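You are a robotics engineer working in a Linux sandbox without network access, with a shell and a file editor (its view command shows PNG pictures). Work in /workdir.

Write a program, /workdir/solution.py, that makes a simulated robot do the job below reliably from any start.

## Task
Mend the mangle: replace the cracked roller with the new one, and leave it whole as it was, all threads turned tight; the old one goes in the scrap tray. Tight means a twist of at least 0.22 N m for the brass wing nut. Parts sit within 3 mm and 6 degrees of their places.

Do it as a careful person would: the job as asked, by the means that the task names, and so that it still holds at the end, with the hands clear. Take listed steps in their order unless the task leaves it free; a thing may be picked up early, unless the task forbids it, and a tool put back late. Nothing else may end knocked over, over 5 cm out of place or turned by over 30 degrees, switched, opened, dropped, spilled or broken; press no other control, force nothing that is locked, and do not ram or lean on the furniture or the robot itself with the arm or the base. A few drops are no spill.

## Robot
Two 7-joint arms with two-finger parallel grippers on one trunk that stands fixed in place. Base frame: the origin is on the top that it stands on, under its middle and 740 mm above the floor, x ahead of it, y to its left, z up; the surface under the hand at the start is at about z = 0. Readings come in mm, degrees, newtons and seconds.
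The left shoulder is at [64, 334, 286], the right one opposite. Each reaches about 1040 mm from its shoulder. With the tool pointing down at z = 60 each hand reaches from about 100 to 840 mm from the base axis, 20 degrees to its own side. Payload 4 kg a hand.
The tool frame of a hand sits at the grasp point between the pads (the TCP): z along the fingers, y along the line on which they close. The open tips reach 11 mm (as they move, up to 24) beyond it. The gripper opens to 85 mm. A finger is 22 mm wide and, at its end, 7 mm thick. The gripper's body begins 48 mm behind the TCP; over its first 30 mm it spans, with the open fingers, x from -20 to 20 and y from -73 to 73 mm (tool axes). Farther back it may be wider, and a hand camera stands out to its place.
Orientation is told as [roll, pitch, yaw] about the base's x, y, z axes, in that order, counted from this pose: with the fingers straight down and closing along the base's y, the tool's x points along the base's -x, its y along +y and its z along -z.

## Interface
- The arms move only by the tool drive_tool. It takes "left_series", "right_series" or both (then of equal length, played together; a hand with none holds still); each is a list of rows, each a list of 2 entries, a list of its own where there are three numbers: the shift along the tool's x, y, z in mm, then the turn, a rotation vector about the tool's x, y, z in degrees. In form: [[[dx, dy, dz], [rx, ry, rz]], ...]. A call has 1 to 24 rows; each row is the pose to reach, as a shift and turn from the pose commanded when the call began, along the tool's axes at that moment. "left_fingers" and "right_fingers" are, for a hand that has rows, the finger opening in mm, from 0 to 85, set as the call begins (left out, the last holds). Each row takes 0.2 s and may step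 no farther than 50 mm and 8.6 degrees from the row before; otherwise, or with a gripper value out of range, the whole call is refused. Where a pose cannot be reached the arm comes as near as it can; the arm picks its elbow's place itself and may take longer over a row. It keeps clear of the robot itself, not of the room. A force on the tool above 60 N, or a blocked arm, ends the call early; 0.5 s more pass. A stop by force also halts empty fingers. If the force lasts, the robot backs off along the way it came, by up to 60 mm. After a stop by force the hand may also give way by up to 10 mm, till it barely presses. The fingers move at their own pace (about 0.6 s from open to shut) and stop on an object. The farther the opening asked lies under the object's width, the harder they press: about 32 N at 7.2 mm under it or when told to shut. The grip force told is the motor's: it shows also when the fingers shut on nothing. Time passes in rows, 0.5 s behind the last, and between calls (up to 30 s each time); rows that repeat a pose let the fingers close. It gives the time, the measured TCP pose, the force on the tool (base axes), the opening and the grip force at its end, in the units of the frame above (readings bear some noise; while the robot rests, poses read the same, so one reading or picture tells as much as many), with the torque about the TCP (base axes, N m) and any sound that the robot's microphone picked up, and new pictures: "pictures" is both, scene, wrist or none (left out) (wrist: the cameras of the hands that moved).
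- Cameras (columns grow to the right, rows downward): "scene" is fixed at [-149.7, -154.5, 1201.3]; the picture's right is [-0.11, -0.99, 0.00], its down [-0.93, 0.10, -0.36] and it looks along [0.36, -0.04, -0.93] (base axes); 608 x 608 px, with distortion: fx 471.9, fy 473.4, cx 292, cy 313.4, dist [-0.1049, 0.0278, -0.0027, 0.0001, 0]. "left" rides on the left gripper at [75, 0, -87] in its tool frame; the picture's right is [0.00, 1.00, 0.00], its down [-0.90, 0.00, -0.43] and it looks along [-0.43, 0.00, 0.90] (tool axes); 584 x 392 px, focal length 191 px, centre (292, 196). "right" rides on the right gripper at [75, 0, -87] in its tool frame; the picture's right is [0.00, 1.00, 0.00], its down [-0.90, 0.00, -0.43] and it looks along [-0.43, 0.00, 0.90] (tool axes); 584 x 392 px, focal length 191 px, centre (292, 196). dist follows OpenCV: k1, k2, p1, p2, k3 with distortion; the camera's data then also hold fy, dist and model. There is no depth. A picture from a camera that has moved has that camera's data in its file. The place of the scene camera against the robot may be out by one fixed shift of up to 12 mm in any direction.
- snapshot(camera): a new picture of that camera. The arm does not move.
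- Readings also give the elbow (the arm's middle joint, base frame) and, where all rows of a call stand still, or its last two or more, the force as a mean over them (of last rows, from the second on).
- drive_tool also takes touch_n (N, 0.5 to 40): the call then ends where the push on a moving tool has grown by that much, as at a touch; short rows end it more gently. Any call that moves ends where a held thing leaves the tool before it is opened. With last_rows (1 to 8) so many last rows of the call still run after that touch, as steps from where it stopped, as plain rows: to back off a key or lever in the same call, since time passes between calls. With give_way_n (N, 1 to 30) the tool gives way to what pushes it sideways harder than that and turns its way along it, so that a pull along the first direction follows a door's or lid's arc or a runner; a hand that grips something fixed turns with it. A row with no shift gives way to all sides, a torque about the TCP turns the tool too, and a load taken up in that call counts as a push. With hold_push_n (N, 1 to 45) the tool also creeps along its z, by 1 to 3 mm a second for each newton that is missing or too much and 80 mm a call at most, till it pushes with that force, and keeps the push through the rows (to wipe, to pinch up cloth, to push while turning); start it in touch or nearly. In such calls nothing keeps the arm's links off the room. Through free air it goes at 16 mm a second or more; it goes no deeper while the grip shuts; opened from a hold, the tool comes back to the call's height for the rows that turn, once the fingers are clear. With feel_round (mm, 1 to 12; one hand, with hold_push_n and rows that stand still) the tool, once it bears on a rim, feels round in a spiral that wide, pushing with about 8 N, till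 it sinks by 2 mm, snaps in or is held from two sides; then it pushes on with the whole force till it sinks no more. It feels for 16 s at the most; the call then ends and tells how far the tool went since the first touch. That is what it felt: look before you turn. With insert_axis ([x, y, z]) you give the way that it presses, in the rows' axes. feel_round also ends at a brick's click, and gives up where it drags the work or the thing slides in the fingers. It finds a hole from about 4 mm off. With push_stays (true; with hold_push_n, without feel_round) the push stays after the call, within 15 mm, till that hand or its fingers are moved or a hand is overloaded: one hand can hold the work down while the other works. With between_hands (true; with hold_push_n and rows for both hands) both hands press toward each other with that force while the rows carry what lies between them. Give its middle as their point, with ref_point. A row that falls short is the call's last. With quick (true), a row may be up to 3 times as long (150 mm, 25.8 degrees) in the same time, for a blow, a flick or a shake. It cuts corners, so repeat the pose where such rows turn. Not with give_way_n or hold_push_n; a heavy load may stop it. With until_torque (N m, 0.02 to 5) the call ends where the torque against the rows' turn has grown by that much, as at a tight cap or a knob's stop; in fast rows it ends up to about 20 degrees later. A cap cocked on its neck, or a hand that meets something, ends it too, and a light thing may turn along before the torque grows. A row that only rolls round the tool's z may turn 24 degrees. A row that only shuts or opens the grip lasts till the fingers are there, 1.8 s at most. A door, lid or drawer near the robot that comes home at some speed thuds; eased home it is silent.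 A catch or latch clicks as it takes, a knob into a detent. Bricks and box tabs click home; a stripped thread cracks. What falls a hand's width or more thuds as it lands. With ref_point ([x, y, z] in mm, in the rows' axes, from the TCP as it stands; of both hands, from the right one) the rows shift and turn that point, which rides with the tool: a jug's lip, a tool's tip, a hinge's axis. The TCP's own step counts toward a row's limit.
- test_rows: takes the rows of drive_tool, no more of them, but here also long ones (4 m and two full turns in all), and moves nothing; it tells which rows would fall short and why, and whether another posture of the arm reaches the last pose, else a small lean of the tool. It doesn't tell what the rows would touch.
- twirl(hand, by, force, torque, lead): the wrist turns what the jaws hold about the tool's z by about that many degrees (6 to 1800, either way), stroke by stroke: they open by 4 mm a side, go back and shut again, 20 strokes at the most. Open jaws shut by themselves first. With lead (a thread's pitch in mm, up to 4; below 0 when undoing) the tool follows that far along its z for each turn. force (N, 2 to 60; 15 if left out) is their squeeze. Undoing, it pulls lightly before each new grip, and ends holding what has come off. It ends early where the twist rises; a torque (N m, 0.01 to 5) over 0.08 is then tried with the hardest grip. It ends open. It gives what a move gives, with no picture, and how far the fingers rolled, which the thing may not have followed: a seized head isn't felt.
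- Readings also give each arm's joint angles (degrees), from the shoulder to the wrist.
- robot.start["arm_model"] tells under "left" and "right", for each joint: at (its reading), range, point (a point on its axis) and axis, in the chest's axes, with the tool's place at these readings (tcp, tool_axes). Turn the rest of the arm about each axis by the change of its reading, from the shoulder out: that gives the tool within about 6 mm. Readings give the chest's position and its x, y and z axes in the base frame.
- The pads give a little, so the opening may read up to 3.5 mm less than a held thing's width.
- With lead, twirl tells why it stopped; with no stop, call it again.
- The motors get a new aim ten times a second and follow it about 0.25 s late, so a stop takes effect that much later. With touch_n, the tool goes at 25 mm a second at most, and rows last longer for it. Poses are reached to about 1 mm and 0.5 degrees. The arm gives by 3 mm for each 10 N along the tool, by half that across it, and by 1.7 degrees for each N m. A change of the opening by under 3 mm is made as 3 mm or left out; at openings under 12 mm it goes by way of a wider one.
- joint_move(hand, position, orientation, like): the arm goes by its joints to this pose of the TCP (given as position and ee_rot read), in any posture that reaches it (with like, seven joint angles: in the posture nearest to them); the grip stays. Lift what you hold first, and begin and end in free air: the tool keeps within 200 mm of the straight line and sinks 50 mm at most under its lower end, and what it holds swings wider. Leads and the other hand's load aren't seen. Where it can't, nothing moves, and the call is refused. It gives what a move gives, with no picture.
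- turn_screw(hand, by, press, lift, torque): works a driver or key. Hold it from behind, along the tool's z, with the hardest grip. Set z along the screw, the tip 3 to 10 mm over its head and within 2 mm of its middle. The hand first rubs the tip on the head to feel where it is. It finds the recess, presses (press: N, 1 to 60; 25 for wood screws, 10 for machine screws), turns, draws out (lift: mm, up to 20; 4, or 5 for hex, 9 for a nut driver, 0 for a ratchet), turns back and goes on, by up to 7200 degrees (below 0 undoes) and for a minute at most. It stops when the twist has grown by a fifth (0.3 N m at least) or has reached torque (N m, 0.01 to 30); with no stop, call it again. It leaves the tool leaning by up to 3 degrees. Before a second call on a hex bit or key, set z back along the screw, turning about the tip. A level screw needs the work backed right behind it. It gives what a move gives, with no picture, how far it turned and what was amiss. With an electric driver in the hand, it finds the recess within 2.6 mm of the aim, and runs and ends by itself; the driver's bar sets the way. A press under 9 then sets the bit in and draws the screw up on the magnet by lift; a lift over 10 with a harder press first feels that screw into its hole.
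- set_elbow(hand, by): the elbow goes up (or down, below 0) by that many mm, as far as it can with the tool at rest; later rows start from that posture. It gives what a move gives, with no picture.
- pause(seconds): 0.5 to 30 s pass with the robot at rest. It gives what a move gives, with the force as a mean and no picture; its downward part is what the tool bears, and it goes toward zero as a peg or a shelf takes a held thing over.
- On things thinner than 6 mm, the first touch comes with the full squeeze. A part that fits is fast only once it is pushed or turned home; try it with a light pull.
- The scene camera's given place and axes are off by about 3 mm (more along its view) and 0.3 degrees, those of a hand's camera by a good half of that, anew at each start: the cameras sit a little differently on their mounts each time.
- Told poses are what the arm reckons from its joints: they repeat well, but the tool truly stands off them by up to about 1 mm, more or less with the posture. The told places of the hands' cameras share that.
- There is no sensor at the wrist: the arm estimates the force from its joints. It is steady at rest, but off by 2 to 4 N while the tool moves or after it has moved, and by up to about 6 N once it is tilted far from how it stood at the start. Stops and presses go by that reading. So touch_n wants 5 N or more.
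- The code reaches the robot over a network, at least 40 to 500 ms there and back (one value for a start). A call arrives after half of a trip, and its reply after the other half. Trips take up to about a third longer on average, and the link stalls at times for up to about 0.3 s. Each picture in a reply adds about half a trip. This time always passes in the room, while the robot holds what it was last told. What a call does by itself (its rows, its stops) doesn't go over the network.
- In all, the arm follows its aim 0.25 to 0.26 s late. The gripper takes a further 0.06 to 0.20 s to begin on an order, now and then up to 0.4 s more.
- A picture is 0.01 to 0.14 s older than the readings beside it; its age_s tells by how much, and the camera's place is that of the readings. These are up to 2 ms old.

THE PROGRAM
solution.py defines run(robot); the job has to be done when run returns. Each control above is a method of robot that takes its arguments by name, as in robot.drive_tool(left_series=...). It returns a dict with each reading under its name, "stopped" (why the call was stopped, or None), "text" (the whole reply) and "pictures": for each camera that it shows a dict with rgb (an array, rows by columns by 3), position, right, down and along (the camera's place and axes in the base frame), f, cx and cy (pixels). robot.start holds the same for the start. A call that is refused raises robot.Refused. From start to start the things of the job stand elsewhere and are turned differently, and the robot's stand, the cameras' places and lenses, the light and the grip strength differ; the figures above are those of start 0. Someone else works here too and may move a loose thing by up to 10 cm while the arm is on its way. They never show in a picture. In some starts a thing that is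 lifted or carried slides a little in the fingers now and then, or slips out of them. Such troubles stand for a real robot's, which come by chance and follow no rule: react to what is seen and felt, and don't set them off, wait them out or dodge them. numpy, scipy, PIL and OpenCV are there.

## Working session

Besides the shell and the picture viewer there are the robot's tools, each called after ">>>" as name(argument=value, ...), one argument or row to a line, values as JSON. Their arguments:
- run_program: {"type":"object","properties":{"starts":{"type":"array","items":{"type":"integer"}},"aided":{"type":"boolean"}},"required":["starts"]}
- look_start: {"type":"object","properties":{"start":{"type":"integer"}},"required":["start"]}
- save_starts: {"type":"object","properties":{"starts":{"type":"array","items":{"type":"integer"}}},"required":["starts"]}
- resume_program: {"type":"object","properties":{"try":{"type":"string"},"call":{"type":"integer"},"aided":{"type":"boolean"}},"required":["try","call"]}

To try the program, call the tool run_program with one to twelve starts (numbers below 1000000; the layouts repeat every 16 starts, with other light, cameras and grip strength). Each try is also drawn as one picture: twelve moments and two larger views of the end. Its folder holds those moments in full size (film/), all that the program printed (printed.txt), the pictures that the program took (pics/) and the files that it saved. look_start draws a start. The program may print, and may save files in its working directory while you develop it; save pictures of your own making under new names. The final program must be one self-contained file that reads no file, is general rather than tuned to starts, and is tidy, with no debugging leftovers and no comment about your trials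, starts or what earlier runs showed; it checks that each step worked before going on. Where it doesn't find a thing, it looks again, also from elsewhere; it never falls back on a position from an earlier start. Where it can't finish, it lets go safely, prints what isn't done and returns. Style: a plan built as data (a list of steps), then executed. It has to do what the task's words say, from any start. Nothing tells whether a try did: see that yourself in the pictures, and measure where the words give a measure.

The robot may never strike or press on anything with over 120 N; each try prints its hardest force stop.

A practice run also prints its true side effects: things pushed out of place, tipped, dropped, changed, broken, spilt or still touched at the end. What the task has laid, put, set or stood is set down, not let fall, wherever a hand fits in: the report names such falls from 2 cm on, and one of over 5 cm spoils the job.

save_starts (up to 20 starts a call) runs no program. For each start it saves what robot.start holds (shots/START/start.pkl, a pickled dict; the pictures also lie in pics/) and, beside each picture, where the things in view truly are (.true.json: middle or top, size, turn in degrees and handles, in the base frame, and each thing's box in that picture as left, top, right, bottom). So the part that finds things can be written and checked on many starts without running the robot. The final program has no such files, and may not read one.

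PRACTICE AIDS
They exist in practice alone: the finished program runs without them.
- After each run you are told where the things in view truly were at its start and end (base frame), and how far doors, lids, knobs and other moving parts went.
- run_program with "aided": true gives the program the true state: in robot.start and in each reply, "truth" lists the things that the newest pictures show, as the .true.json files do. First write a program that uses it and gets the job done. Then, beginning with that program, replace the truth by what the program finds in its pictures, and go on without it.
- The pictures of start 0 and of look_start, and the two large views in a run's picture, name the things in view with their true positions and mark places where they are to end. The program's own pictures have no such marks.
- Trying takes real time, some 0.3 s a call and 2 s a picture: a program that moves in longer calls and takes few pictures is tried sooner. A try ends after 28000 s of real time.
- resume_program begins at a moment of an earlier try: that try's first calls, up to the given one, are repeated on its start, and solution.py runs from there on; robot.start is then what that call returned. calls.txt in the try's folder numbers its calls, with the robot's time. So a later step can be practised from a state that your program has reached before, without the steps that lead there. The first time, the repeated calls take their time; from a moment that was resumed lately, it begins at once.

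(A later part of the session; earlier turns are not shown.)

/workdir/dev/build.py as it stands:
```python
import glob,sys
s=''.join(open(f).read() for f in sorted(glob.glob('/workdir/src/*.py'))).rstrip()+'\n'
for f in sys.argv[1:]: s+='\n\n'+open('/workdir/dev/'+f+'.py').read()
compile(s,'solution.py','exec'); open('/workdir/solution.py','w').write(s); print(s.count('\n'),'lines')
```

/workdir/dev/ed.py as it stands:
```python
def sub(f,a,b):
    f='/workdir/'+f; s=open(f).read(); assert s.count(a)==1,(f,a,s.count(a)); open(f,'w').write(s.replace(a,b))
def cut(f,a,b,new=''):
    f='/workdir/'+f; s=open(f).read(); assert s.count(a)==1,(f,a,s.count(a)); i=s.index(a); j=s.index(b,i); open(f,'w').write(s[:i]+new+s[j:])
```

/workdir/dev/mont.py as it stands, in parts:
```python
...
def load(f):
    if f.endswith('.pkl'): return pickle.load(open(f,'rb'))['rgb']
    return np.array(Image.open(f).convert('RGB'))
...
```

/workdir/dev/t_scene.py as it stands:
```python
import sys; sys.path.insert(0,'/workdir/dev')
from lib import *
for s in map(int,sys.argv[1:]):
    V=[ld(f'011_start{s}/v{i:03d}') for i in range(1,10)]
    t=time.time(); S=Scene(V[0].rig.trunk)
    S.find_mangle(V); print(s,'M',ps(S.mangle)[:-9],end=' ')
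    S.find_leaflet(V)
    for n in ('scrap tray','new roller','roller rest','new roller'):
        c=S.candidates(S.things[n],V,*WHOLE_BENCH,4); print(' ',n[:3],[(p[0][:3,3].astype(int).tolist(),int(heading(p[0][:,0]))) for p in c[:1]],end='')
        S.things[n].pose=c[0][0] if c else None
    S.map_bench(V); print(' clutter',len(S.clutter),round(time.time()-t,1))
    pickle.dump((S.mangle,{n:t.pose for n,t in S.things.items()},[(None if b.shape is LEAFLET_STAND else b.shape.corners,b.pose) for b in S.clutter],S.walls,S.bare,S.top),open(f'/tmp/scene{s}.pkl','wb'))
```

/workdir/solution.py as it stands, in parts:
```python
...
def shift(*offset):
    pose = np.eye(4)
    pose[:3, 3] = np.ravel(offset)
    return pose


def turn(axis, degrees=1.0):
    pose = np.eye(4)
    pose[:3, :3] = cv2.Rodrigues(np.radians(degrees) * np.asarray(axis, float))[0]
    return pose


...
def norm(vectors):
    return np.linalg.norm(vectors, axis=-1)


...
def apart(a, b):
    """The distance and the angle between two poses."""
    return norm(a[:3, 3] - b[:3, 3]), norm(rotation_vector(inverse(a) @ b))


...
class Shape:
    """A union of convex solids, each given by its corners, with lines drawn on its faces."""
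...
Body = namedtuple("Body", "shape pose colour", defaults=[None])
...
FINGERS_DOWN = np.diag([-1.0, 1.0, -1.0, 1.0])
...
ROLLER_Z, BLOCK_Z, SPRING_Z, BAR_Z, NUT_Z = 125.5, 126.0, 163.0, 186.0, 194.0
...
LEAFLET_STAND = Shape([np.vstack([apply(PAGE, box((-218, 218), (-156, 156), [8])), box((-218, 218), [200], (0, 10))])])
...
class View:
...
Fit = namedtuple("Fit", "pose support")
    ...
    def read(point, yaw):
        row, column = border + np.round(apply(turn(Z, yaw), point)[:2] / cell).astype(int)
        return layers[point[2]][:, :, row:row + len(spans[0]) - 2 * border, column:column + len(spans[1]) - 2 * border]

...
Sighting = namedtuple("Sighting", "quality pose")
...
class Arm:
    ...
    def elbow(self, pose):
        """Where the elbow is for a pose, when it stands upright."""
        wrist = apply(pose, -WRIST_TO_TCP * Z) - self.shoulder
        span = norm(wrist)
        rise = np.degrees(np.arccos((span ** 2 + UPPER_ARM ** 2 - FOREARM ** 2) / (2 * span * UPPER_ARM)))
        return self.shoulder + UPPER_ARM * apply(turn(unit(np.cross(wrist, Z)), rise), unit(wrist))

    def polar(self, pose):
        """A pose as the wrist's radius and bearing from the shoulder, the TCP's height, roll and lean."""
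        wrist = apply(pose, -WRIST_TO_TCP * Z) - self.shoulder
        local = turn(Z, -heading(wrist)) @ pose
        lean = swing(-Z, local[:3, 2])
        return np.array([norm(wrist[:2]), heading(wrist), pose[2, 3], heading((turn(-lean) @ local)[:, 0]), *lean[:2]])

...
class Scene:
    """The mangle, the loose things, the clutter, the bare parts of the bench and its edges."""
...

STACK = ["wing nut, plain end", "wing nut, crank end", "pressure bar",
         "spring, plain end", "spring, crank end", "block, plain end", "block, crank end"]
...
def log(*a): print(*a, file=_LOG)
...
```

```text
truly, at the end (base frame, mm): new roller middle [184.0, -48.0, 28.0], turned -1.0 degrees; pressure bar middle [245.0, -300.0, 186.0], turned -90.0 degrees; bearing block middle [245.0, -169.0, 137.0], turned 90.0 degrees; coil spring middle [245.0, -159.0, 163.0], turned -90.0 degrees; bearing block middle [245.0, -431.0, 137.0], turned -90.0 degrees; coil spring middle [245.0, -441.0, 163.0], turned -90.0 degrees; brass wing nut middle [440.0, -280.0, 68.0], turned -91.0 degrees; brass wing nut middle [245.0, -441.0, 204.0], turned -90.0 degrees; cracked roller middle [245.0, -300.0, 126.0], turned -90.0 degrees; mangle scrap top [170.0, -660.0, 4.0], turned -90.0 degrees; table mangle crank middle [245.0, -333.0, 74.0], turned to 0.0 degrees (shut 0.0, open 360.0); mangle leaflet middle [449.0, 70.0, 133.0], turned -84.0 degrees; roller rest middle [185.0, -9.0, 6.0], turned -91.0 degrees
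truly, parts that move: table mangle crank turns from 0 (shut) to 360 (open) degrees: 0 at the start, 0 to 0 on the way, 0 at the end
Traceback (most recent call last):
  File "solution.py", line 1605, in run
    step.skill(job, *step.arguments)
    ~~~~~~~~~~^^^^^^^^^^^^^^^^^^^^^^
  File "solution.py", line 1703, in skill
    return getattr(Job, step.skill.__name__)(j, *a)
           ~~~~~~~~~~~~~~~~~~~~~~~~~~~~~~~~~^^^^^^^
  File "solution.py", line 1571, in bring
    self.put(stop)
    ~~~~~~~~^^^^^^
  File "solution.py", line 1652, in wrapped
    try: r = f(*a, **k)
             ~^^^^^^^^^
  File "solution.py", line 1523, in put
    view = arm.look()
  File "solution.py", line 816, in look
    return View(self.rig.picture(self.side), self.rig.bodies(), apply(self.pose, self.eye))
                ~~~~~~~~~~~~~~~~^^^^^^^^^^^
  File "solution.py", line 852, in picture
    return self.call("snapshot", camera=camera)["pictures"][camera]
           ~~~~~~~~~^^^^^^^^^^^^^^^^^^^^^^^^^^^
  File "solution.py", line 1637, in _logged
    if 'state' in _N: p['state'] = _N['state']()
                                   ~~~~~~~~~~~^^
  File "solution.py", line 1700, in <lambda>
    _N['state'] = lambda: _state(j)
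                          ~~~~~~^^^
  File "solution.py", line 1685, in _state
    return dict(mangle=S.mangle, poses={n: t.pose for n, t in S.things.items()}, hold=j.hold and (j.hold.arm.side, j.hold.part.name, *j.hold[2:]))
                                                                                                                                      ~~~~~~^^^^
TypeError: 'Hold' object is not subscriptable

start 5: the program crashed; ended at 193 s after 99 calls; force stops 0; side effects: mangle wing0 is still touched; picture: runs/013_start5/film.png
truly, at the start (base frame, mm): new roller middle [206.0, -15.0, 28.0], turned -30.0 degrees; pressure bar middle [195.0, -300.0, 186.0], turned -90.0 degrees; bearing block middle [195.0, -169.0, 137.0], turned 90.0 degrees; coil spring middle [195.0, -159.0, 163.0], turned -90.0 degrees; bearing block middle [195.0, -431.0, 137.0], turned -90.0 degrees; coil spring middle [195.0, -441.0, 163.0], turned -90.0 degrees; brass wing nut middle [195.0, -159.0, 204.0], turned -90.0 degrees; brass wing nut middle [195.0, -441.0, 204.0], turned -90.0 degrees; cracked roller middle [195.0, -300.0, 126.0], turned -90.0 degrees; mangle scrap top [120.0, -660.0, 4.0], turned -90.0 degrees; mangle leaflet middle [439.0, 69.0, 133.0], turned -89.0 degrees; table mangle crank middle [195.0, -333.0, 74.0], turned to 0.0 degrees (shut 0.0, open 360.0); roller rest middle [226.0, 19.0, 6.0], turned -120.0 degrees
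truly, at the end (base frame, mm): new roller middle [206.0, -15.0, 28.0], turned -30.0 degrees; pressure bar middle [195.0, -300.0, 186.0], turned -90.0 degrees; bearing block middle [195.0, -169.0, 137.0], turned 90.0 degrees; coil spring middle [195.0, -159.0, 163.0], turned -90.0 degrees; bearing block middle [195.0, -431.0, 137.0], turned -90.0 degrees; coil spring middle [195.0, -441.0, 163.0], turned -90.0 degrees; brass wing nut middle [379.0, -280.0, 68.0], turned -91.0 degrees; brass wing nut middle [195.0, -441.0, 204.0], turned -90.0 degrees; cracked roller middle [195.0, -300.0, 126.0], turned -90.0 degrees; mangle scrap top [120.0, -660.0, 4.0], turned -90.0 degrees; table mangle crank middle [195.0, -333.0, 74.0], turned to 0.0 degrees (shut 0.0, open 360.0); roller rest middle [226.0, 19.0, 6.0], turned -120.0 degrees; mangle leaflet middle [439.0, 69.0, 133.0], turned -89.0 degrees
truly, parts that move: table mangle crank turns from 0 (shut) to 360 (open) degrees: 0 at the start, 0 to 0 on the way, 0 at the end
Traceback (most recent call last):
  File "solution.py", line 1605, in run
    step.skill(job, *step.arguments)
    ~~~~~~~~~~^^^^^^^^^^^^^^^^^^^^^^
  File "solution.py", line 1703, in skill
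    return getattr(Job, step.skill.__name__)(j, *a)
           ~~~~~~~~~~~~~~~~~~~~~~~~~~~~~~~~~^^^^^^^
  File "solution.py", line 1571, in bring
    self.put(stop)
    ~~~~~~~~^^^^^^
  File "solution.py", line 1652, in wrapped
    try: r = f(*a, **k)
             ~^^^^^^^^^
  File "solution.py", line 1523, in put
    view = arm.look()
  File "solution.py", line 816, in look
    return View(self.rig.picture(self.side), self.rig.bodies(), apply(self.pose, self.eye))
                ~~~~~~~~~~~~~~~~^^^^^^^^^^^
  File "solution.py", line 852, in picture
    return self.call("snapshot", camera=camera)["pictures"][camera]
           ~~~~~~~~~^^^^^^^^^^^^^^^^^^^^^^^^^^^
  File "solution.py", line 1637, in _logged
    if 'state' in _N: p['state'] = _N['state']()
                                   ~~~~~~~~~~~^^
  File "solution.py", line 1700, in <lambda>
    _N['state'] = lambda: _state(j)
                          ~~~~~~^^^
  File "solution.py", line 1685, in _state
    return dict(mangle=S.mangle, poses={n: t.pose for n, t in S.things.items()}, hold=j.hold and (j.hold.arm.side, j.hold.part.name, *j.hold[2:]))
                                                                                                                                      ~~~~~~^^^^
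TypeError: 'Hold' object is not subscriptable

start 6: the program crashed; ended at 178 s after 96 calls; force stops 0; side effects: mangle wing0 is still touched; picture: runs/013_start6/film.png
truly, at the start (base frame, mm): new roller middle [226.0, -55.0, 23.0], turned 178.0 degrees; pressure bar middle [245.0, -250.0, 186.0], turned -90.0 degrees; bearing block middle [245.0, -119.0, 137.0], turned 90.0 degrees; coil spring middle [245.0, -109.0, 163.0], turned -90.0 degrees; bearing block middle [245.0, -381.0, 137.0], turned -90.0 degrees; coil spring middle [245.0, -391.0, 163.0], turned -90.0 degrees; brass wing nut middle [245.0, -109.0, 204.0], turned -90.0 degrees; brass wing nut middle [245.0, -391.0, 204.0], turned -90.0 degrees; cracked roller middle [245.0, -250.0, 126.0], turned -90.0 degrees; mangle scrap top [170.0, -610.0, 4.0], turned -90.0 degrees; mangle leaflet middle [438.0, 220.0, 133.0], turned -90.0 degrees; table mangle crank middle [245.0, -283.0, 74.0], turned to 0.0 degrees (shut 0.0, open 360.0)
truly, at the end (base frame, mm): new roller middle [226.0, -55.0, 23.0], turned 178.0 degrees; pressure bar middle [245.0, -250.0, 186.0], turned -90.0 degrees; bearing block middle [245.0, -119.0, 137.0], turned 90.0 degrees; coil spring middle [245.0, -109.0, 163.0], turned -90.0 degrees; bearing block middle [245.0, -381.0, 137.0], turned -90.0 degrees; coil spring middle [245.0, -391.0, 163.0], turned -90.0 degrees; brass wing nut middle [410.0, -129.0, 68.0], turned -90.0 degrees; brass wing nut middle [245.0, -391.0, 204.0], turned -90.0 degrees; cracked roller middle [245.0, -250.0, 126.0], turned -90.0 degrees; mangle scrap top [170.0, -610.0, 4.0], turned -90.0 degrees; table mangle crank middle [245.0, -283.0, 74.0], turned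 to 0.0 degrees (shut 0.0, open 360.0); roller rest middle [205.0, 75.0, 6.0], turned -90.0 degrees; mangle leaflet middle [438.0, 220.0, 133.0], turned -90.0 degrees
truly, parts that move: table mangle crank turns from 0 (shut) to 360 (open) degrees: 0 at the start, 0 to 0 on the way, 0 at the end
Traceback (most recent call last):
  File "solution.py", line 1605, in run
    step.skill(job, *step.arguments)
    ~~~~~~~~~~^^^^^^^^^^^^^^^^^^^^^^
  File "solution.py", line 1703, in skill
    return getattr(Job, step.skill.__name__)(j, *a)
           ~~~~~~~~~~~~~~~~~~~~~~~~~~~~~~~~~^^^^^^^
  File "solution.py", line 1571, in bring
    self.put(stop)
    ~~~~~~~~^^^^^^
  File "solution.py", line 1652, in wrapped
    try: r = f(*a, **k)
             ~^^^^^^^^^
  File "solution.py", line 1523, in put
    view = arm.look()
  File "solution.py", line 816, in look
    return View(self.rig.picture(self.side), self.rig.bodies(), apply(self.pose, self.eye))
                ~~~~~~~~~~~~~~~~^^^^^^^^^^^
  File "solution.py", line 852, in picture
    return self.call("snapshot", camera=camera)["pictures"][camera]
           ~~~~~~~~~^^^^^^^^^^^^^^^^^^^^^^^^^^^
  File "solution.py", line 1637, in _logged
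    if 'state' in _N: p['state'] = _N['state']()
                                   ~~~~~~~~~~~^^
  File "solution.py", line 1700, in <lambda>
    _N['state'] = lambda: _state(j)
                          ~~~~~~^^^
  File "solution.py", line 1685, in _state
    return dict(mangle=S.mangle, poses={n: t.pose for n, t in S.things.items()}, hold=j.hold and (j.hold.arm.side, j.hold.part.name, *j.hold[2:]))
                                                                                                                                      ~~~~~~^^^^
TypeError: 'Hold' object is not subscriptable

start 7: the program crashed; ended at 183 s after 96 calls; force stops 0; side effects: mangle wing0 is still touched; picture: runs/013_start7/film.png
truly, at the start (base frame, mm): new roller middle [93.0, 110.0, 28.0], turned 4.0 degrees; pressure bar middle [195.0, -200.0, 186.0], turned -90.0 degrees; bearing block middle [195.0, -69.0, 137.0], turned 90.0 degrees; coil spring middle [195.0, -59.0, 163.0], turned -90.0 degrees; bearing block middle [195.0, -331.0, 137.0], turned -90.0 degrees; coil spring middle [195.0, -341.0, 163.0], turned -90.0 degrees; brass wing nut middle [195.0, -59.0, 204.0], turned -90.0 degrees; brass wing nut middle [195.0, -341.0, 204.0], turned -90.0 degrees; cracked roller middle [195.0, -200.0, 126.0], turned -90.0 degrees; mangle scrap top [120.0, -560.0, 4.0], turned -90.0 degrees; table mangle crank middle [195.0, -233.0, 74.0], turned to 0.0 degrees (shut 0.0, open 360.0); mangle leaflet middle [361.0, 242.0, 133.0], turned -87.0 degrees
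truly, at the end (base frame, mm): new roller middle [93.0, 110.0, 28.0], turned 4.0 degrees; pressure bar middle [195.0, -200.0, 186.0], turned -90.0 degrees; bearing block middle [195.0, -69.0, 137.0], turned 90.0 degrees; coil spring middle [195.0, -59.0, 163.0], turned -90.0 degrees; bearing block middle [195.0, -331.0, 137.0], turned -90.0 degrees; coil spring middle [195.0, -341.0, 163.0], turned -90.0 degrees; brass wing nut middle [380.0, -98.0, 68.0], turned -90.0 degrees; brass wing nut middle [195.0, -341.0, 204.0], turned -90.0 degrees; cracked roller middle [195.0, -200.0, 126.0], turned -90.0 degrees; mangle scrap top [120.0, -560.0, 4.0], turned -90.0 degrees; table mangle crank middle [195.0, -233.0, 74.0], turned to 0.0 degrees (shut 0.0, open 360.0); mangle leaflet middle [361.0, 242.0, 133.0], turned -87.0 degrees; roller rest middle [90.0, 150.0, 6.0], turned -86.0 degrees; scrap tray middle [120.0, -560.0, 14.0], turned -90.0 degrees
truly, parts that move: table mangle crank turns from 0 (shut) to 360 (open) degrees: 0 at the start, 0 to 0 on the way, 0 at the end
Traceback (most recent call last):
  File "solution.py", line 1605, in run
    step.skill(job, *step.arguments)
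    ~~~~~~~~~~^^^^^^^^^^^^^^^^^^^^^^
  File "solution.py", line 1703, in skill
    return getattr(Job, step.skill.__name__)(j, *a)
           ~~~~~~~~~~~~~~~~~~~~~~~~~~~~~~~~~^^^^^^^
  File "solution.py", line 1571, in bring
    self.put(stop)
    ~~~~~~~~^^^^^^
  File "solution.py", line 1652, in wrapped
    try: r = f(*a, **k)
             ~^^^^^^^^^
  File "solution.py", line 1523, in put
    view = arm.look()
  File "solution.py", line 816, in look
    return View(self.rig.picture(self.side), self.rig.bodies(), apply(self.pose, self.eye))
                ~~~~~~~~~~~~~~~~^^^^^^^^^^^
  File "solution.py", line 852, in picture
    return self.call("snapshot", camera=camera)["pictures"][camera]
           ~~~~~~~~~^^^^^^^^^^^^^^^^^^^^^^^^^^^
  File "solution.py", line 1637, in _logged
    if 'state' in _N: p['state'] = _N['state']()
                                   ~~~~~~~~~~~^^
  File "solution.py", line 1700, in <lambda>
    _N['state'] = lambda: _state(j)
                          ~~~~~~^^^
  File "solution.py", line 1685, in _state
    return dict(mangle=S.mangle, poses={n: t.pose for n, t in S.things.items()}, hold=j.hold and (j.hold.arm.side, j.hold.part.name, *j.hold[2:]))
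                                                                                                                                      ~~~~~~^^^^
TypeError: 'Hold' object is not subscriptable

start 8: the program crashed; ended at 188 s after 95 calls; force stops 0; side effects: mangle wing0 is still touched; picture: runs/013_start8/film.png
truly, at the start (base frame, mm): new roller middle [209.0, -36.0, 23.0], turned -173.0 degrees; pressure bar middle [195.0, -250.0, 186.0], turned -90.0 degrees; bearing block middle [195.0, -119.0, 137.0], turned 90.0 degrees; coil spring middle [195.0, -109.0, 163.0], turned -90.0 degrees; bearing block middle [195.0, -380.0, 137.0], turned -90.0 degrees; brass wing nut middle [195.0, -109.0, 204.0], turned -90.0 degrees; brass wing nut middle [195.0, -391.0, 204.0], turned -90.0 degrees; cracked roller middle [195.0, -250.0, 126.0], turned -90.0 degrees; mangle scrap top [120.0, -610.0, 4.0], turned -90.0 degrees; mangle leaflet middle [415.0, 220.0, 133.0], turned -89.0 degrees; table mangle crank middle [195.0, -282.0, 74.0], turned to 0.0 degrees (shut 0.0, open 360.0)
truly, at the end (base frame, mm): new roller middle [209.0, -36.0, 23.0], turned -173.0 degrees; pressure bar middle [195.0, -250.0, 186.0], turned -90.0 degrees; bearing block middle [195.0, -119.0, 137.0], turned 90.0 degrees; coil spring middle [195.0, -109.0, 163.0], turned -90.0 degrees; bearing block middle [195.0, -380.0, 137.0], turned -90.0 degrees; brass wing nut middle [379.0, -129.0, 69.0], turned -90.0 degrees; brass wing nut middle [195.0, -391.0, 204.0], turned -90.0 degrees; cracked roller middle [195.0, -250.0, 126.0], turned -90.0 degrees; mangle scrap top [120.0, -610.0, 4.0], turned -90.0 degrees; table mangle crank middle [195.0, -282.0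, 74.0], turned to 0.0 degrees (shut 0.0, open 360.0); roller rest middle [154.0, 76.0, 6.0], turned -90.0 degrees; mangle leaflet middle [415.0, 220.0, 133.0], turned -89.0 degrees
truly, parts that move: table mangle crank turns from 0 (shut) to 360 (open) degrees: 0 at the start, 0 to 0 on the way, 0 at the end
Traceback (most recent call last):
  File "solution.py", line 1605, in run
    step.skill(job, *step.arguments)
    ~~~~~~~~~~^^^^^^^^^^^^^^^^^^^^^^
  File "solution.py", line 1703, in skill
    return getattr(Job, step.skill.__name__)(j, *a)
           ~~~~~~~~~~~~~~~~~~~~~~~~~~~~~~~~~^^^^^^^
  File "solution.py", line 1571, in bring
    self.put(stop)
    ~~~~~~~~^^^^^^
  File "solution.py", line 1652, in wrapped
    try: r = f(*a, **k)
             ~^^^^^^^^^
  File "solution.py", line 1523, in put
    view = arm.look()
  File "solution.py", line 816, in look
    return View(self.rig.picture(self.side), self.rig.bodies(), apply(self.pose, self.eye))
                ~~~~~~~~~~~~~~~~^^^^^^^^^^^
  File "solution.py", line 852, in picture
    return self.call("snapshot", camera=camera)["pictures"][camera]
           ~~~~~~~~~^^^^^^^^^^^^^^^^^^^^^^^^^^^
  File "solution.py", line 1637, in _logged
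    if 'state' in _N: p['state'] = _N['state']()
                                   ~~~~~~~~~~~^^
  File "solution.py", line 1700, in <lambda>
    _N['state'] = lambda: _state(j)
                          ~~~~~~^^^
  File "solution.py", line 1685, in _state
    return dict(mangle=S.mangle, poses={n: t.pose for n, t in S.things.items()}, hold=j.hold and (j.hold.arm.side, j.hold.part.name, *j.hold[2:]))
                                                                                                                                      ~~~~~~^^^^
TypeError: 'Hold' object is not subscriptable

start 9: the program crashed; ended at 199 s after 100 calls; force stops 0; side effects: mangle wing0 is still touched; picture: runs/013_start9/film.png
truly, at the start (base frame, mm): new roller middle [203.0, -2.0, 23.0], turned -180.0 degrees; pressure bar middle [195.0, -200.0, 186.0], turned -90.0 degrees; bearing block middle [195.0, -69.0, 137.0], turned 90.0 degrees; bearing block middle [195.0, -330.0, 137.0], turned -90.0 degrees; brass wing nut middle [195.0, -59.0, 204.0], turned -90.0 degrees; brass wing nut middle [195.0, -341.0, 204.0], turned -90.0 degrees; cracked roller middle [195.0, -200.0, 126.0], turned -90.0 degrees; mangle scrap top [120.0, -560.0, 4.0], turned -90.0 degrees; mangle leaflet middle [449.0, 200.0, 133.0], turned -90.0 degrees; table mangle crank middle [195.0, -232.0, 74.0], turned to 0.0 degrees (shut 0.0, open 360.0)
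truly, at the end (base frame, mm): new roller middle [203.0, -2.0, 23.0], turned -180.0 degrees; pressure bar middle [195.0, -200.0, 186.0], turned -90.0 degrees; bearing block middle [195.0, -69.0, 137.0], turned 90.0 degrees; bearing block middle [195.0, -330.0, 137.0], turned -90.0 degrees; coil spring middle [195.0, -341.0, 163.0], turned -90.0 degrees; brass wing nut middle [380.0, -130.0, 68.0], turned -31.0 degrees; brass wing nut middle [195.0, -341.0, 204.0], turned -90.0 degrees; cracked roller middle [195.0, -200.0, 126.0], turned -90.0 degrees; mangle scrap top [120.0, -560.0, 4.0], turned -90.0 degrees; table mangle crank middle [195.0, -232.0, 74.0], turned to 0.0 degrees (shut 0.0, open 360.0); mangle leaflet middle [449.0, 200.0, 133.0], turned -90.0 degrees; roller rest middle [155.0, 125.0, 6.0], turned -90.0 degrees; scrap tray middle [120.0, -560.0, 14.0], turned -90.0 degrees
truly, parts that move: table mangle crank turns from 0 (shut) to 360 (open) degrees: 0 at the start, 0 to 0 on the way, 0 at the end
Traceback (most recent call last):
  File "solution.py", line 1605, in run
    step.skill(job, *step.arguments)
    ~~~~~~~~~~^^^^^^^^^^^^^^^^^^^^^^
  File "solution.py", line 1703, in skill
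    return getattr(Job, step.skill.__name__)(j, *a)
           ~~~~~~~~~~~~~~~~~~~~~~~~~~~~~~~~~^^^^^^^
  File "solution.py", line 1571, in bring
    self.put(stop)
    ~~~~~~~~^^^^^^
  File "solution.py", line 1652, in wrapped
    try: r = f(*a, **k)
             ~^^^^^^^^^
  File "solution.py", line 1523, in put
    view = arm.look()
  File "solution.py", line 816, in look
    return View(self.rig.picture(self.side), self.rig.bodies(), apply(self.pose, self.eye))
                ~~~~~~~~~~~~~~~~^^^^^^^^^^^
  File "solution.py", line 852, in picture
    return self.call("snapshot", camera=camera)["pictures"][camera]
           ~~~~~~~~~^^^^^^^^^^^^^^^^^^^^^^^^^^^
  File "solution.py", line 1637, in _logged
    if 'state' in _N: p['state'] = _N['state']()
                                   ~~~~~~~~~~~^^
  File "solution.py", line 1700, in <lambda>
    _N['state'] = lambda: _state(j)
                          ~~~~~~^^^
  File "solution.py", line 1685, in _state
    return dict(mangle=S.mangle, poses={n: t.pose for n, t in S.things.items()}, hold=j.hold and (j.hold.arm.side, j.hold.part.name, *j.hold[2:]))
                                                                                                                                      ~~~~~~^^^^
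TypeError: 'Hold' object is not subscriptable

start 11: the program crashed; ended at 185 s after 96 calls; force stops 0; side effects: mangle wing0 is still touched; picture: runs/013_start11/film.png
truly, at the start (base frame, mm): new roller middle [333.0, 287.0, 23.0], turned -93.0 degrees; pressure bar middle [245.0, 150.0, 186.0], turned -90.0 degrees; bearing block middle [245.0, 281.0, 137.0], turned 90.0 degrees; coil spring middle [245.0, 291.0, 163.0], turned -90.0 degrees; bearing block middle [245.0, 19.0, 137.0], turned -90.0 degrees; coil spring middle [245.0, 9.0, 163.0], turned -90.0 degrees; brass wing nut middle [245.0, 291.0, 204.0], turned -90.0 degrees; brass wing nut middle [245.0, 9.0, 204.0], turned -90.0 degrees; cracked roller middle [245.0, 150.0, 126.0], turned -90.0 degrees; mangle scrap top [170.0, -210.0, 4.0], turned -90.0 degrees; table mangle crank middle [245.0, 117.0, 74.0], turned to 0.0 degrees (shut 0.0, open 360.0)
truly, at the end (base frame, mm): new roller middle [333.0, 287.0, 23.0], turned -93.0 degrees; pressure bar middle [245.0, 150.0, 186.0], turned -90.0 degrees; bearing block middle [245.0, 281.0, 137.0], turned 90.0 degrees; bearing block middle [245.0, 19.0, 137.0], turned -90.0 degrees; coil spring middle [245.0, 9.0, 163.0], turned -90.0 degrees; brass wing nut middle [439.0, 140.0, 69.0], turned -89.0 degrees; brass wing nut middle [245.0, 9.0, 204.0], turned -90.0 degrees; cracked roller middle [245.0, 150.0, 126.0], turned -90.0 degrees; mangle scrap top [170.0, -210.0, 4.0], turned -90.0 degrees; table mangle crank middle [245.0, 117.0, 74.0], turned to 0.0 degrees (shut 0.0, open 360.0); mangle leaflet middle [480.0, 493.0, 133.0], turned -92.0 degrees; roller rest middle [205.0, 475.0, 6.0], turned -90.0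 degrees; scrubbing brush middle [540.0, -270.0, 21.0], turned -75.0 degrees; scrap tray middle [170.0, -210.0, 14.0], turned -90.0 degrees
truly, parts that move: table mangle crank turns from 0 (shut) to 360 (open) degrees: 0 at the start, 0 to 0 on the way, 0 at the end
Traceback (most recent call last):
  File "solution.py", line 1605, in run
    step.skill(job, *step.arguments)
    ~~~~~~~~~~^^^^^^^^^^^^^^^^^^^^^^
  File "solution.py", line 1703, in skill
    return getattr(Job, step.skill.__name__)(j, *a)
           ~~~~~~~~~~~~~~~~~~~~~~~~~~~~~~~~~^^^^^^^
  File "solution.py", line 1571, in bring
    self.put(stop)
    ~~~~~~~~^^^^^^
  File "solution.py", line 1652, in wrapped
    try: r = f(*a, **k)
             ~^^^^^^^^^
  File "solution.py", line 1523, in put
    view = arm.look()
  File "solution.py", line 816, in look
    return View(self.rig.picture(self.side), self.rig.bodies(), apply(self.pose, self.eye))
                ~~~~~~~~~~~~~~~~^^^^^^^^^^^
  File "solution.py", line 852, in picture
    return self.call("snapshot", camera=camera)["pictures"][camera]
           ~~~~~~~~~^^^^^^^^^^^^^^^^^^^^^^^^^^^
  File "solution.py", line 1637, in _logged
    if 'state' in _N: p['state'] = _N['state']()
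                                   ~~~~~~~~~~~^^
  File "solution.py", line 1700, in <lambda>
    _N['state'] = lambda: _state(j)
                          ~~~~~~^^^
  File "solution.py", line 1685, in _state
    return dict(mangle=S.mangle, poses={n: t.pose for n, t in S.things.items()}, hold=j.hold and (j.hold.arm.side, j.hold.part.name, *j.hold[2:]))
                                                                                                                                      ~~~~~~^^^^
TypeError: 'Hold' object is not subscriptable

start 14: the program crashed; ended at 207 s after 99 calls; force stops 0; side effects: mangle wing0 is still touched; picture: runs/013_start14/film.png
truly, at the start (base frame, mm): new roller middle [113.0, -147.0, 23.0], turned 87.0 degrees; pressure bar middle [245.0, -250.0, 186.0], turned -90.0 degrees; bearing block middle [245.0, -119.0, 137.0], turned 90.0 degrees; coil spring middle [245.0, -109.0, 163.0], turned -90.0 degrees; bearing block middle [245.0, -380.0, 137.0], turned -90.0 degrees; brass wing nut middle [245.0, -109.0, 204.0], turned -90.0 degrees; brass wing nut middle [245.0, -391.0, 204.0], turned -90.0 degrees; cracked roller middle [245.0, -250.0, 126.0], turned -90.0 degrees; mangle scrap top [170.0, -610.0, 4.0], turned -90.0 degrees; mangle leaflet middle [458.0, 113.0, 133.0], turned -95.0 degrees; table mangle crank middle [245.0, -282.0, 74.0], turned to 0.0 degrees (shut 0.0, open 360.0)
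truly, at the end (base frame, mm): new roller middle [113.0, -147.0, 23.0], turned 87.0 degrees; pressure bar middle [245.0, -250.0, 186.0], turned -90.0 degrees; bearing block middle [245.0, -119.0, 137.0], turned 90.0 degrees; bearing block middle [245.0, -380.0, 137.0], turned -90.0 degrees; brass wing nut middle [439.0, -220.0, 68.0], turned 150.0 degrees; brass wing nut middle [245.0, -391.0, 204.0], turned -90.0 degrees; cracked roller middle [245.0, -250.0, 126.0], turned -90.0 degrees; table mangle crank middle [245.0, -282.0, 74.0], turned to 0.0 degrees (shut 0.0, open 360.0); mangle leaflet middle [458.0, 113.0, 133.0], turned -95.0 degrees; roller rest middle [205.0, 75.0, 6.0], turned -90.0 degrees
truly, parts that move: table mangle crank turns from 0 (shut) to 360 (open) degrees: 0 at the start, 0 to 0 on the way, 0 at the end
Traceback (most recent call last):
  File "solution.py", line 1605, in run
    step.skill(job, *step.arguments)
    ~~~~~~~~~~^^^^^^^^^^^^^^^^^^^^^^
  File "solution.py", line 1703, in skill
    return getattr(Job, step.skill.__name__)(j, *a)
           ~~~~~~~~~~~~~~~~~~~~~~~~~~~~~~~~~^^^^^^^
  File "solution.py", line 1571, in bring
    self.put(stop)
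    ~~~~~~~~^^^^^^
  File "solution.py", line 1652, in wrapped
    try: r = f(*a, **k)
             ~^^^^^^^^^
  File "solution.py", line 1523, in put
    view = arm.look()
  File "solution.py", line 816, in look
    return View(self.rig.picture(self.side), self.rig.bodies(), apply(self.pose, self.eye))
                ~~~~~~~~~~~~~~~~^^^^^^^^^^^
  File "solution.py", line 852, in picture
    return self.call("snapshot", camera=camera)["pictures"][camera]
           ~~~~~~~~~^^^^^^^^^^^^^^^^^^^^^^^^^^^
  File "solution.py", line 1637, in _logged
    if 'state' in _N: p['state'] = _N['state']()
                                   ~~~~~~~~~~~^^
  File "solution.py", line 1700, in <lambda>
    _N['state'] = lambda: _state(j)
                          ~~~~~~^^^
  File "solution.py", line 1685, in _state
    return dict(mangle=S.mangle, poses={n: t.pose for n, t in S.things.items()}, hold=j.hold and (j.hold.arm.side, j.hold.part.name, *j.hold[2:]))
                                                                                                                                      ~~~~~~^^^^
TypeError: 'Hold' object is not subscriptable

start 15: the program crashed; ended at 186 s after 96 calls; force stops 0; side effects: mangle wing0 is still touched; picture: runs/013_start15/film.png
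truly, at the start (base frame, mm): new roller middle [255.0, 98.0, 28.0], turned -23.0 degrees; pressure bar middle [245.0, -200.0, 186.0], turned -90.0 degrees; bearing block middle [245.0, -69.0, 137.0], turned 90.0 degrees; bearing block middle [245.0, -330.0, 137.0], turned -90.0 degrees; brass wing nut middle [245.0, -59.0, 204.0], turned -90.0 degrees; brass wing nut middle [245.0, -341.0, 204.0], turned -90.0 degrees; cracked roller middle [245.0, -200.0, 126.0], turned -90.0 degrees; mangle scrap top [170.0, -560.0, 4.0], turned -90.0 degrees; mangle leaflet middle [499.0, 200.0, 133.0], turned -90.0 degrees; table mangle crank middle [245.0, -232.0, 74.0], turned to 0.0 degrees (shut 0.0, open 360.0)
truly, at the end (base frame, mm): new roller middle [255.0, 98.0, 28.0], turned -23.0 degrees; pressure bar middle [245.0, -200.0, 186.0], turned -90.0 degrees; bearing block middle [245.0, -69.0, 137.0], turned 90.0 degrees; bearing block middle [245.0, -330.0, 137.0], turned -90.0 degrees; coil spring middle [245.0, -341.0, 163.0], turned -90.0 degrees; brass wing nut middle [439.0, -130.0, 68.0], turned -31.0 degrees; brass wing nut middle [245.0, -341.0, 204.0], turned -90.0 degrees; cracked roller middle [245.0, -200.0, 126.0], turned -90.0 degrees; mangle scrap top [170.0, -560.0, 4.0], turned -90.0 degrees; table mangle crank middle [245.0, -232.0, 74.0], turned to 0.0 degrees (shut 0.0, open 360.0); roller rest middle [270.0, 134.0, 6.0], turned -113.0 degrees; mangle leaflet middle [499.0, 200.0, 133.0], turned -90.0 degrees; scrap tray middle [170.0, -560.0, 14.0], turned -90.0 degrees
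truly, parts that move: table mangle crank turns from 0 (shut) to 360 (open) degrees: 0 at the start, 0 to 0 on the way, 0 at the end
Traceback (most recent call last):
  File "solution.py", line 1605, in run
    step.skill(job, *step.arguments)
    ~~~~~~~~~~^^^^^^^^^^^^^^^^^^^^^^
  File "solution.py", line 1703, in skill
    return getattr(Job, step.skill.__name__)(j, *a)
           ~~~~~~~~~~~~~~~~~~~~~~~~~~~~~~~~~^^^^^^^
  File "solution.py", line 1571, in bring
    self.put(stop)
    ~~~~~~~~^^^^^^
  File "solution.py", line 1652, in wrapped
    try: r = f(*a, **k)
             ~^^^^^^^^^
  File "solution.py", line 1523, in put
    view = arm.look()
  File "solution.py", line 816, in look
    return View(self.rig.picture(self.side), self.rig.bodies(), apply(self.pose, self.eye))
                ~~~~~~~~~~~~~~~~^^^^^^^^^^^
  File "solution.py", line 852, in picture
    return self.call("snapshot", camera=camera)["pictures"][camera]
           ~~~~~~~~~^^^^^^^^^^^^^^^^^^^^^^^^^^^
  File "solution.py", line 1637, in _logged
    if 'state' in _N: p['state'] = _N['state']()
                                   ~~~~~~~~~~~^^
  File "solution.py", line 1700, in <lambda>
    _N['state'] = lambda: _state(j)
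                          ~~~~~~^^^
  File "solution.py", line 1685, in _state
    return dict(mangle=S.mangle, poses={n: t.pose for n, t in S.things.items()}, hold=j.hold and (j.hold.arm.side, j.hold.part.name, *j.hold[2:]))
                                                                                                                                      ~~~~~~^^^^
TypeError: 'Hold' object is not subscriptable
```

```bash
cd /workdir; python - <<'E'
exec(open('/workdir/dev/ed.py').read())
sub('dev/spy.py','*j.hold[2:]','j.hold.inside, j.hold.width, j.hold.opening')
open('/workdir/dev/spy.py','a').write('''_run = run
def run(robot):
    try: _run(robot)
    except Exception:
        import traceback; log('!! CRASH', traceback.format_exc()); print('CRASH, see log')
''')
E
cat > dev/mock.py <<'E'
"""python dev/mock.py LAYOUT [slip chance]: runs solution.py's logic on a kinematic stand-in with perfect vision."""
import sys,os,pickle,random
os.environ['OPENBLAS_NUM_THREADS']='1'
s=int(sys.argv[1]); slip=float(sys.argv[2]) if len(sys.argv)>2 else 0
os.makedirs(f'/tmp/mock{s}',exist_ok=True); os.chdir(f'/tmp/mock{s}'); random.seed(s)
exec(compile(open('/workdir/solution.py').read(),'/workdir/solution.py','exec'))
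P=pickle.load(open(f'/workdir/runs/011_start{s}/v001.pkl','rb')); P['rgb']=cv2.imdecode(P['rgb'],1)
def fit(b,pose,*a): return Fit(pose,.7)
def _sight(k,pose,*a): return Sighting(.7,pose)
if '_S' not in globals(): sight=_sight
D=pickle.load(open(f'/tmp/scene{s}.pkl','rb'))
def fm(S,v):
    S.mangle=D[0]
    for n,p in D[1].items(): S.things[n].pose=p
    return True
def mb(S,v): S.clutter=[Body(LEAFLET_STAND if c is None else Shape([c]),p) for c,p in D[2]]; S.walls,S.bare,S.top=D[3:]
Scene.find_mangle=fm; Scene.map_bench=mb; Scene.find_leaflet=lambda *a:0; Scene.candidates=lambda S,t,*a:[[t.pose]]
def up(name):
    f=sys._getframe()
    while f:
        if f.f_code.co_name==name: return f.f_locals
        f=f.f_back
class R:
    class Refused(Exception): pass
    start=P['readings']; rd=dict(start); n=0
    def snapshot(s,camera): return {'pictures':{camera:P}}
    def drive_tool(s,**k):
        side='left' if 'left_series' in k else 'right'; rd=s.rd; s.n+=1
        T=shift(rd[side+'_position']); T[:3,:3]=Rotation.from_euler('xyz',rd[side+'_ee_rot'],degrees=True).as_matrix(); T=T0=T@FINGERS_DOWN; stop=None
        rows=k[side+'_series']; assert 1<=len(rows)<=24,len(rows)
        for d,r in rows:
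            N=T0@shift(d)@turn(r); l,a=apart(T,N); assert l<=50 and a<=(24 if norm(np.array(r[:2]))<1e-6 else 8.6),(l,a); T=N; rd['clock']=round(rd['clock']+max(.2,l/25*('touch_n' in k)),1)
            if (L:=up('lower')) and T[2,3]<L['pose'][2,3]: stop='touch'; break
        rd['clock']+=.7; tq=0
        if (L:=up('on')) and L['self'].nut[2]<=NUT_Z+.01: tq=.6*bool(up('tighten')); stop='torque' if 'until_torque' in k else None
        if side+'_fingers' in k: rd[side+'_grip_width']=k[side+'_fingers'] or (up('shut')['self'].width if up('shut') else 0)
        elif (up('hover') or up('take')) and not up('off') and random.random()<slip: rd[side+'_grip_width']=0; stop='left the tool'
        rd[side+'_position']=T[:3,3].round(1).tolist(); rd[side+'_ee_rot']=Rotation.from_matrix((T@FINGERS_DOWN)[:3,:3]).as_euler('xyz',degrees=True).round(1).tolist()
        a=[a for a in up('drive')['self'].rig.arms if a.side==side][0]; rd[side+'_elbow']=a.elbow(T).tolist(); rd[side+'_joint angles']=[0]*6+[a.roll_sign*a.polar(T)[3]]
        rd[side+'_ft_torque']=[0,0,tq]
        return dict(rd,stopped=stop,text='')
r=R(); run(r); print(r.n,'calls',round(r.rd['clock']),'s')
E
python dev/build.py hook spy; (python dev/mock.py 0 2>&1 | tail -8 & python dev/mock.py 7 0.08 2>&1 | tail -8; wait); grep -A30 CRASH /tmp/mock*/log.txt | tail; grep -hE "^(OFF|ID|!!)" runs/013_start*/log.txt | cut -c1-125 | sed -e 's/ \+/ /g; s/True //; s/tilt 0.0 TRUE//; s/, plain end//'
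```

```text
1710 lines
The mangle is mended.
513 calls 1070 s
Trying again with the block, plain end: left the tool
Trying again with the block, crank end: left the tool
Trying again with the block, crank end: left the tool
Trying again with the spring, crank end: left the tool
Trying again with the spring, plain end: left the tool
Trying again with the spring, plain end: left the tool
The mangle is mended.
561 calls 1157 s
ID new roller q0.49 max0.49 n3 [235.8 -58.2 22.5] yaw 2.3  err [-1.2 0.8 -0.5] yaw -178.0 tilt 0
ID wing nut q0.48 max0.48 n22 [ 245.5 -108. 194.2] yaw 90.3  err [0.5 1. 0.7] yaw -90.0 tilt 
OFF [ 244.9 -108.5 201.6] strokes 13
!! put: TypeError 'Hold' object is not subscriptable
ID new roller q0.5 max0.5 n4 [ 77.2 105.6 27.5] yaw 6.6  err [-0.8 1.6 -0.5] yaw 7.0 tilt 2
ID wing nut q0.45 max0.45 n22 [195.4 -57.9 194.2] yaw 90.1  err [0.4 1.1 0.7] yaw -90.0 tilt 0
OFF [195. -58.9 201.6] strokes 13
!! put: TypeError 'Hold' object is not subscriptable
ID new roller q0.67 max0.67 n1 [333.4 287.2 22.5] yaw 86.8  err [ 0.4 0.2 -0.5] yaw -93.0 tilt 0
ID wing nut q0.51 max0.51 n22 [244.9 291.1 194.2] yaw 90.0  err [-0.1 0.1 0.7] yaw -90.0 tilt 
OFF [245.5 290.9 201.6] strokes 13
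!! put: TypeError 'Hold' object is not subscriptable
ID new roller q0.55 max0.55 n4 [ 113.8 -144.6 22.5] yaw 87.3  err [ 0.8 2.4 -0.5] yaw 87.0 tilt 0
ID wing nut q0.39 max0.44 n22 [ 245.6 -108.6 192.8] yaw 90.0 tilt 1.1 TRUE err [ 0.6 0.5 -0.7] yaw -90.0 ti
OFF [ 245.2 -108.8 201.5] strokes 13
!! put: TypeError 'Hold' object is not subscriptable
ID new roller q0.54 max0.54 n4 [254.3 98.9 27.5] yaw 156.8  err [-0.7 0.9 -0.5] yaw -23.0 tilt 2
ID wing nut q0.46 max0.46 n22 [245.5 -58.3 194. ] yaw 90.1  err [0.5 0.7 0.5] yaw -90.0 tilt 0
OFF [245.1 -58.7 201.6] strokes 13
!! put: TypeError 'Hold' object is not subscriptable
ID new roller q0.45 max0.45 n4 [ 82.7 141.9 22.5] yaw 26.4  err [ 1.7 -0.1 -0.5] yaw -153.0 tilt 0
ID wing nut q0.41 max0.46 n22 [245.3 290.7 194.8] yaw 90.0  err [ 0.3 -0.3 1.3] yaw -90.0 tilt 
OFF [245.8 291.3 201.6] strokes 13
!! put: TypeError 'Hold' object is not subscriptable
ID new roller q0.62 max0.62 n1 [185. -47.3 27.5] yaw -0.5  err [ 1. 0.7 -0.5] yaw -1.0 tilt 2
ID wing nut q0.43 max0.45 n22 [ 245.8 -158.5 193.1] yaw 90.5  err [ 0.8 0.5 -0.4] yaw -90.0 ti
OFF [ 245. -158.9 201.5] strokes 13
!! put: TypeError 'Hold' object is not subscriptable
ID new roller q0.58 max0.58 n4 [205.1 -14.3 27.5] yaw 149.6  err [-0.9 0.7 -0.5] yaw -30.0 tilt 2
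ID wing nut q0.47 max0.47 n22 [ 194.9 -158.2 194.6] yaw 90.1  err [-0.1 0.8 1.1] yaw -90.0 ti
OFF [ 195.1 -158.9 201.6] strokes 13
!! put: TypeError 'Hold' object is not subscriptable
ID new roller q0.47 max0.47 n3 [224.9 -54.9 22.5] yaw -2.1  err [-1.1 0.1 -0.5] yaw 178.0 tilt 0
ID wing nut q0.45 max0.48 n22 [ 244.7 -108.7 194. ] yaw 89.9  err [-0.3 0.3 0.5] yaw -90.0 ti
OFF [ 244.7 -109.3 201.6] strokes 13
!! put: TypeError 'Hold' object is not subscriptable
ID new roller q0.53 max0.53 n4 [ 92.9 110.3 27.5] yaw 4.1  err [-0.1 0.3 -0.5] yaw 4.0 tilt 2
ID wing nut q0.48 max0.48 n22 [195.2 -58.9 194. ] yaw 90.0  err [0.2 0.1 0.5] yaw -90.0 tilt 0
OFF [194.9 -59.1 201.6] strokes 13
!! put: TypeError 'Hold' object is not subscriptable
ID new roller q0.52 max0.53 n4 [208.4 -35.9 22.5] yaw 7.2  err [-0.6 0.1 -0.5] yaw -173.0 tilt 68
ID wing nut q0.47 max0.48 n22 [ 195.3 -108.6 193.5] yaw 90.1  err [ 0.3 0.4 -0. ] yaw -90.0 ti
OFF [ 194.9 -109. 201.5] strokes 13
!! put: TypeError 'Hold' object is not subscriptable
ID new roller q0.5 max0.5 n4 [203. -1.1 22.5] yaw -0.1  err [-0. 0.9 -0.5] yaw -180.0 tilt 0
ID wing nut q0.41 max0.42 n22 [195.4 -58.3 194.8] yaw 89.8  err [0.4 0.7 1.3] yaw -90.0 tilt 0
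OFF [195.1 -58.9 201.6] strokes 13
!! put: TypeError 'Hold' object is not subscriptable
```

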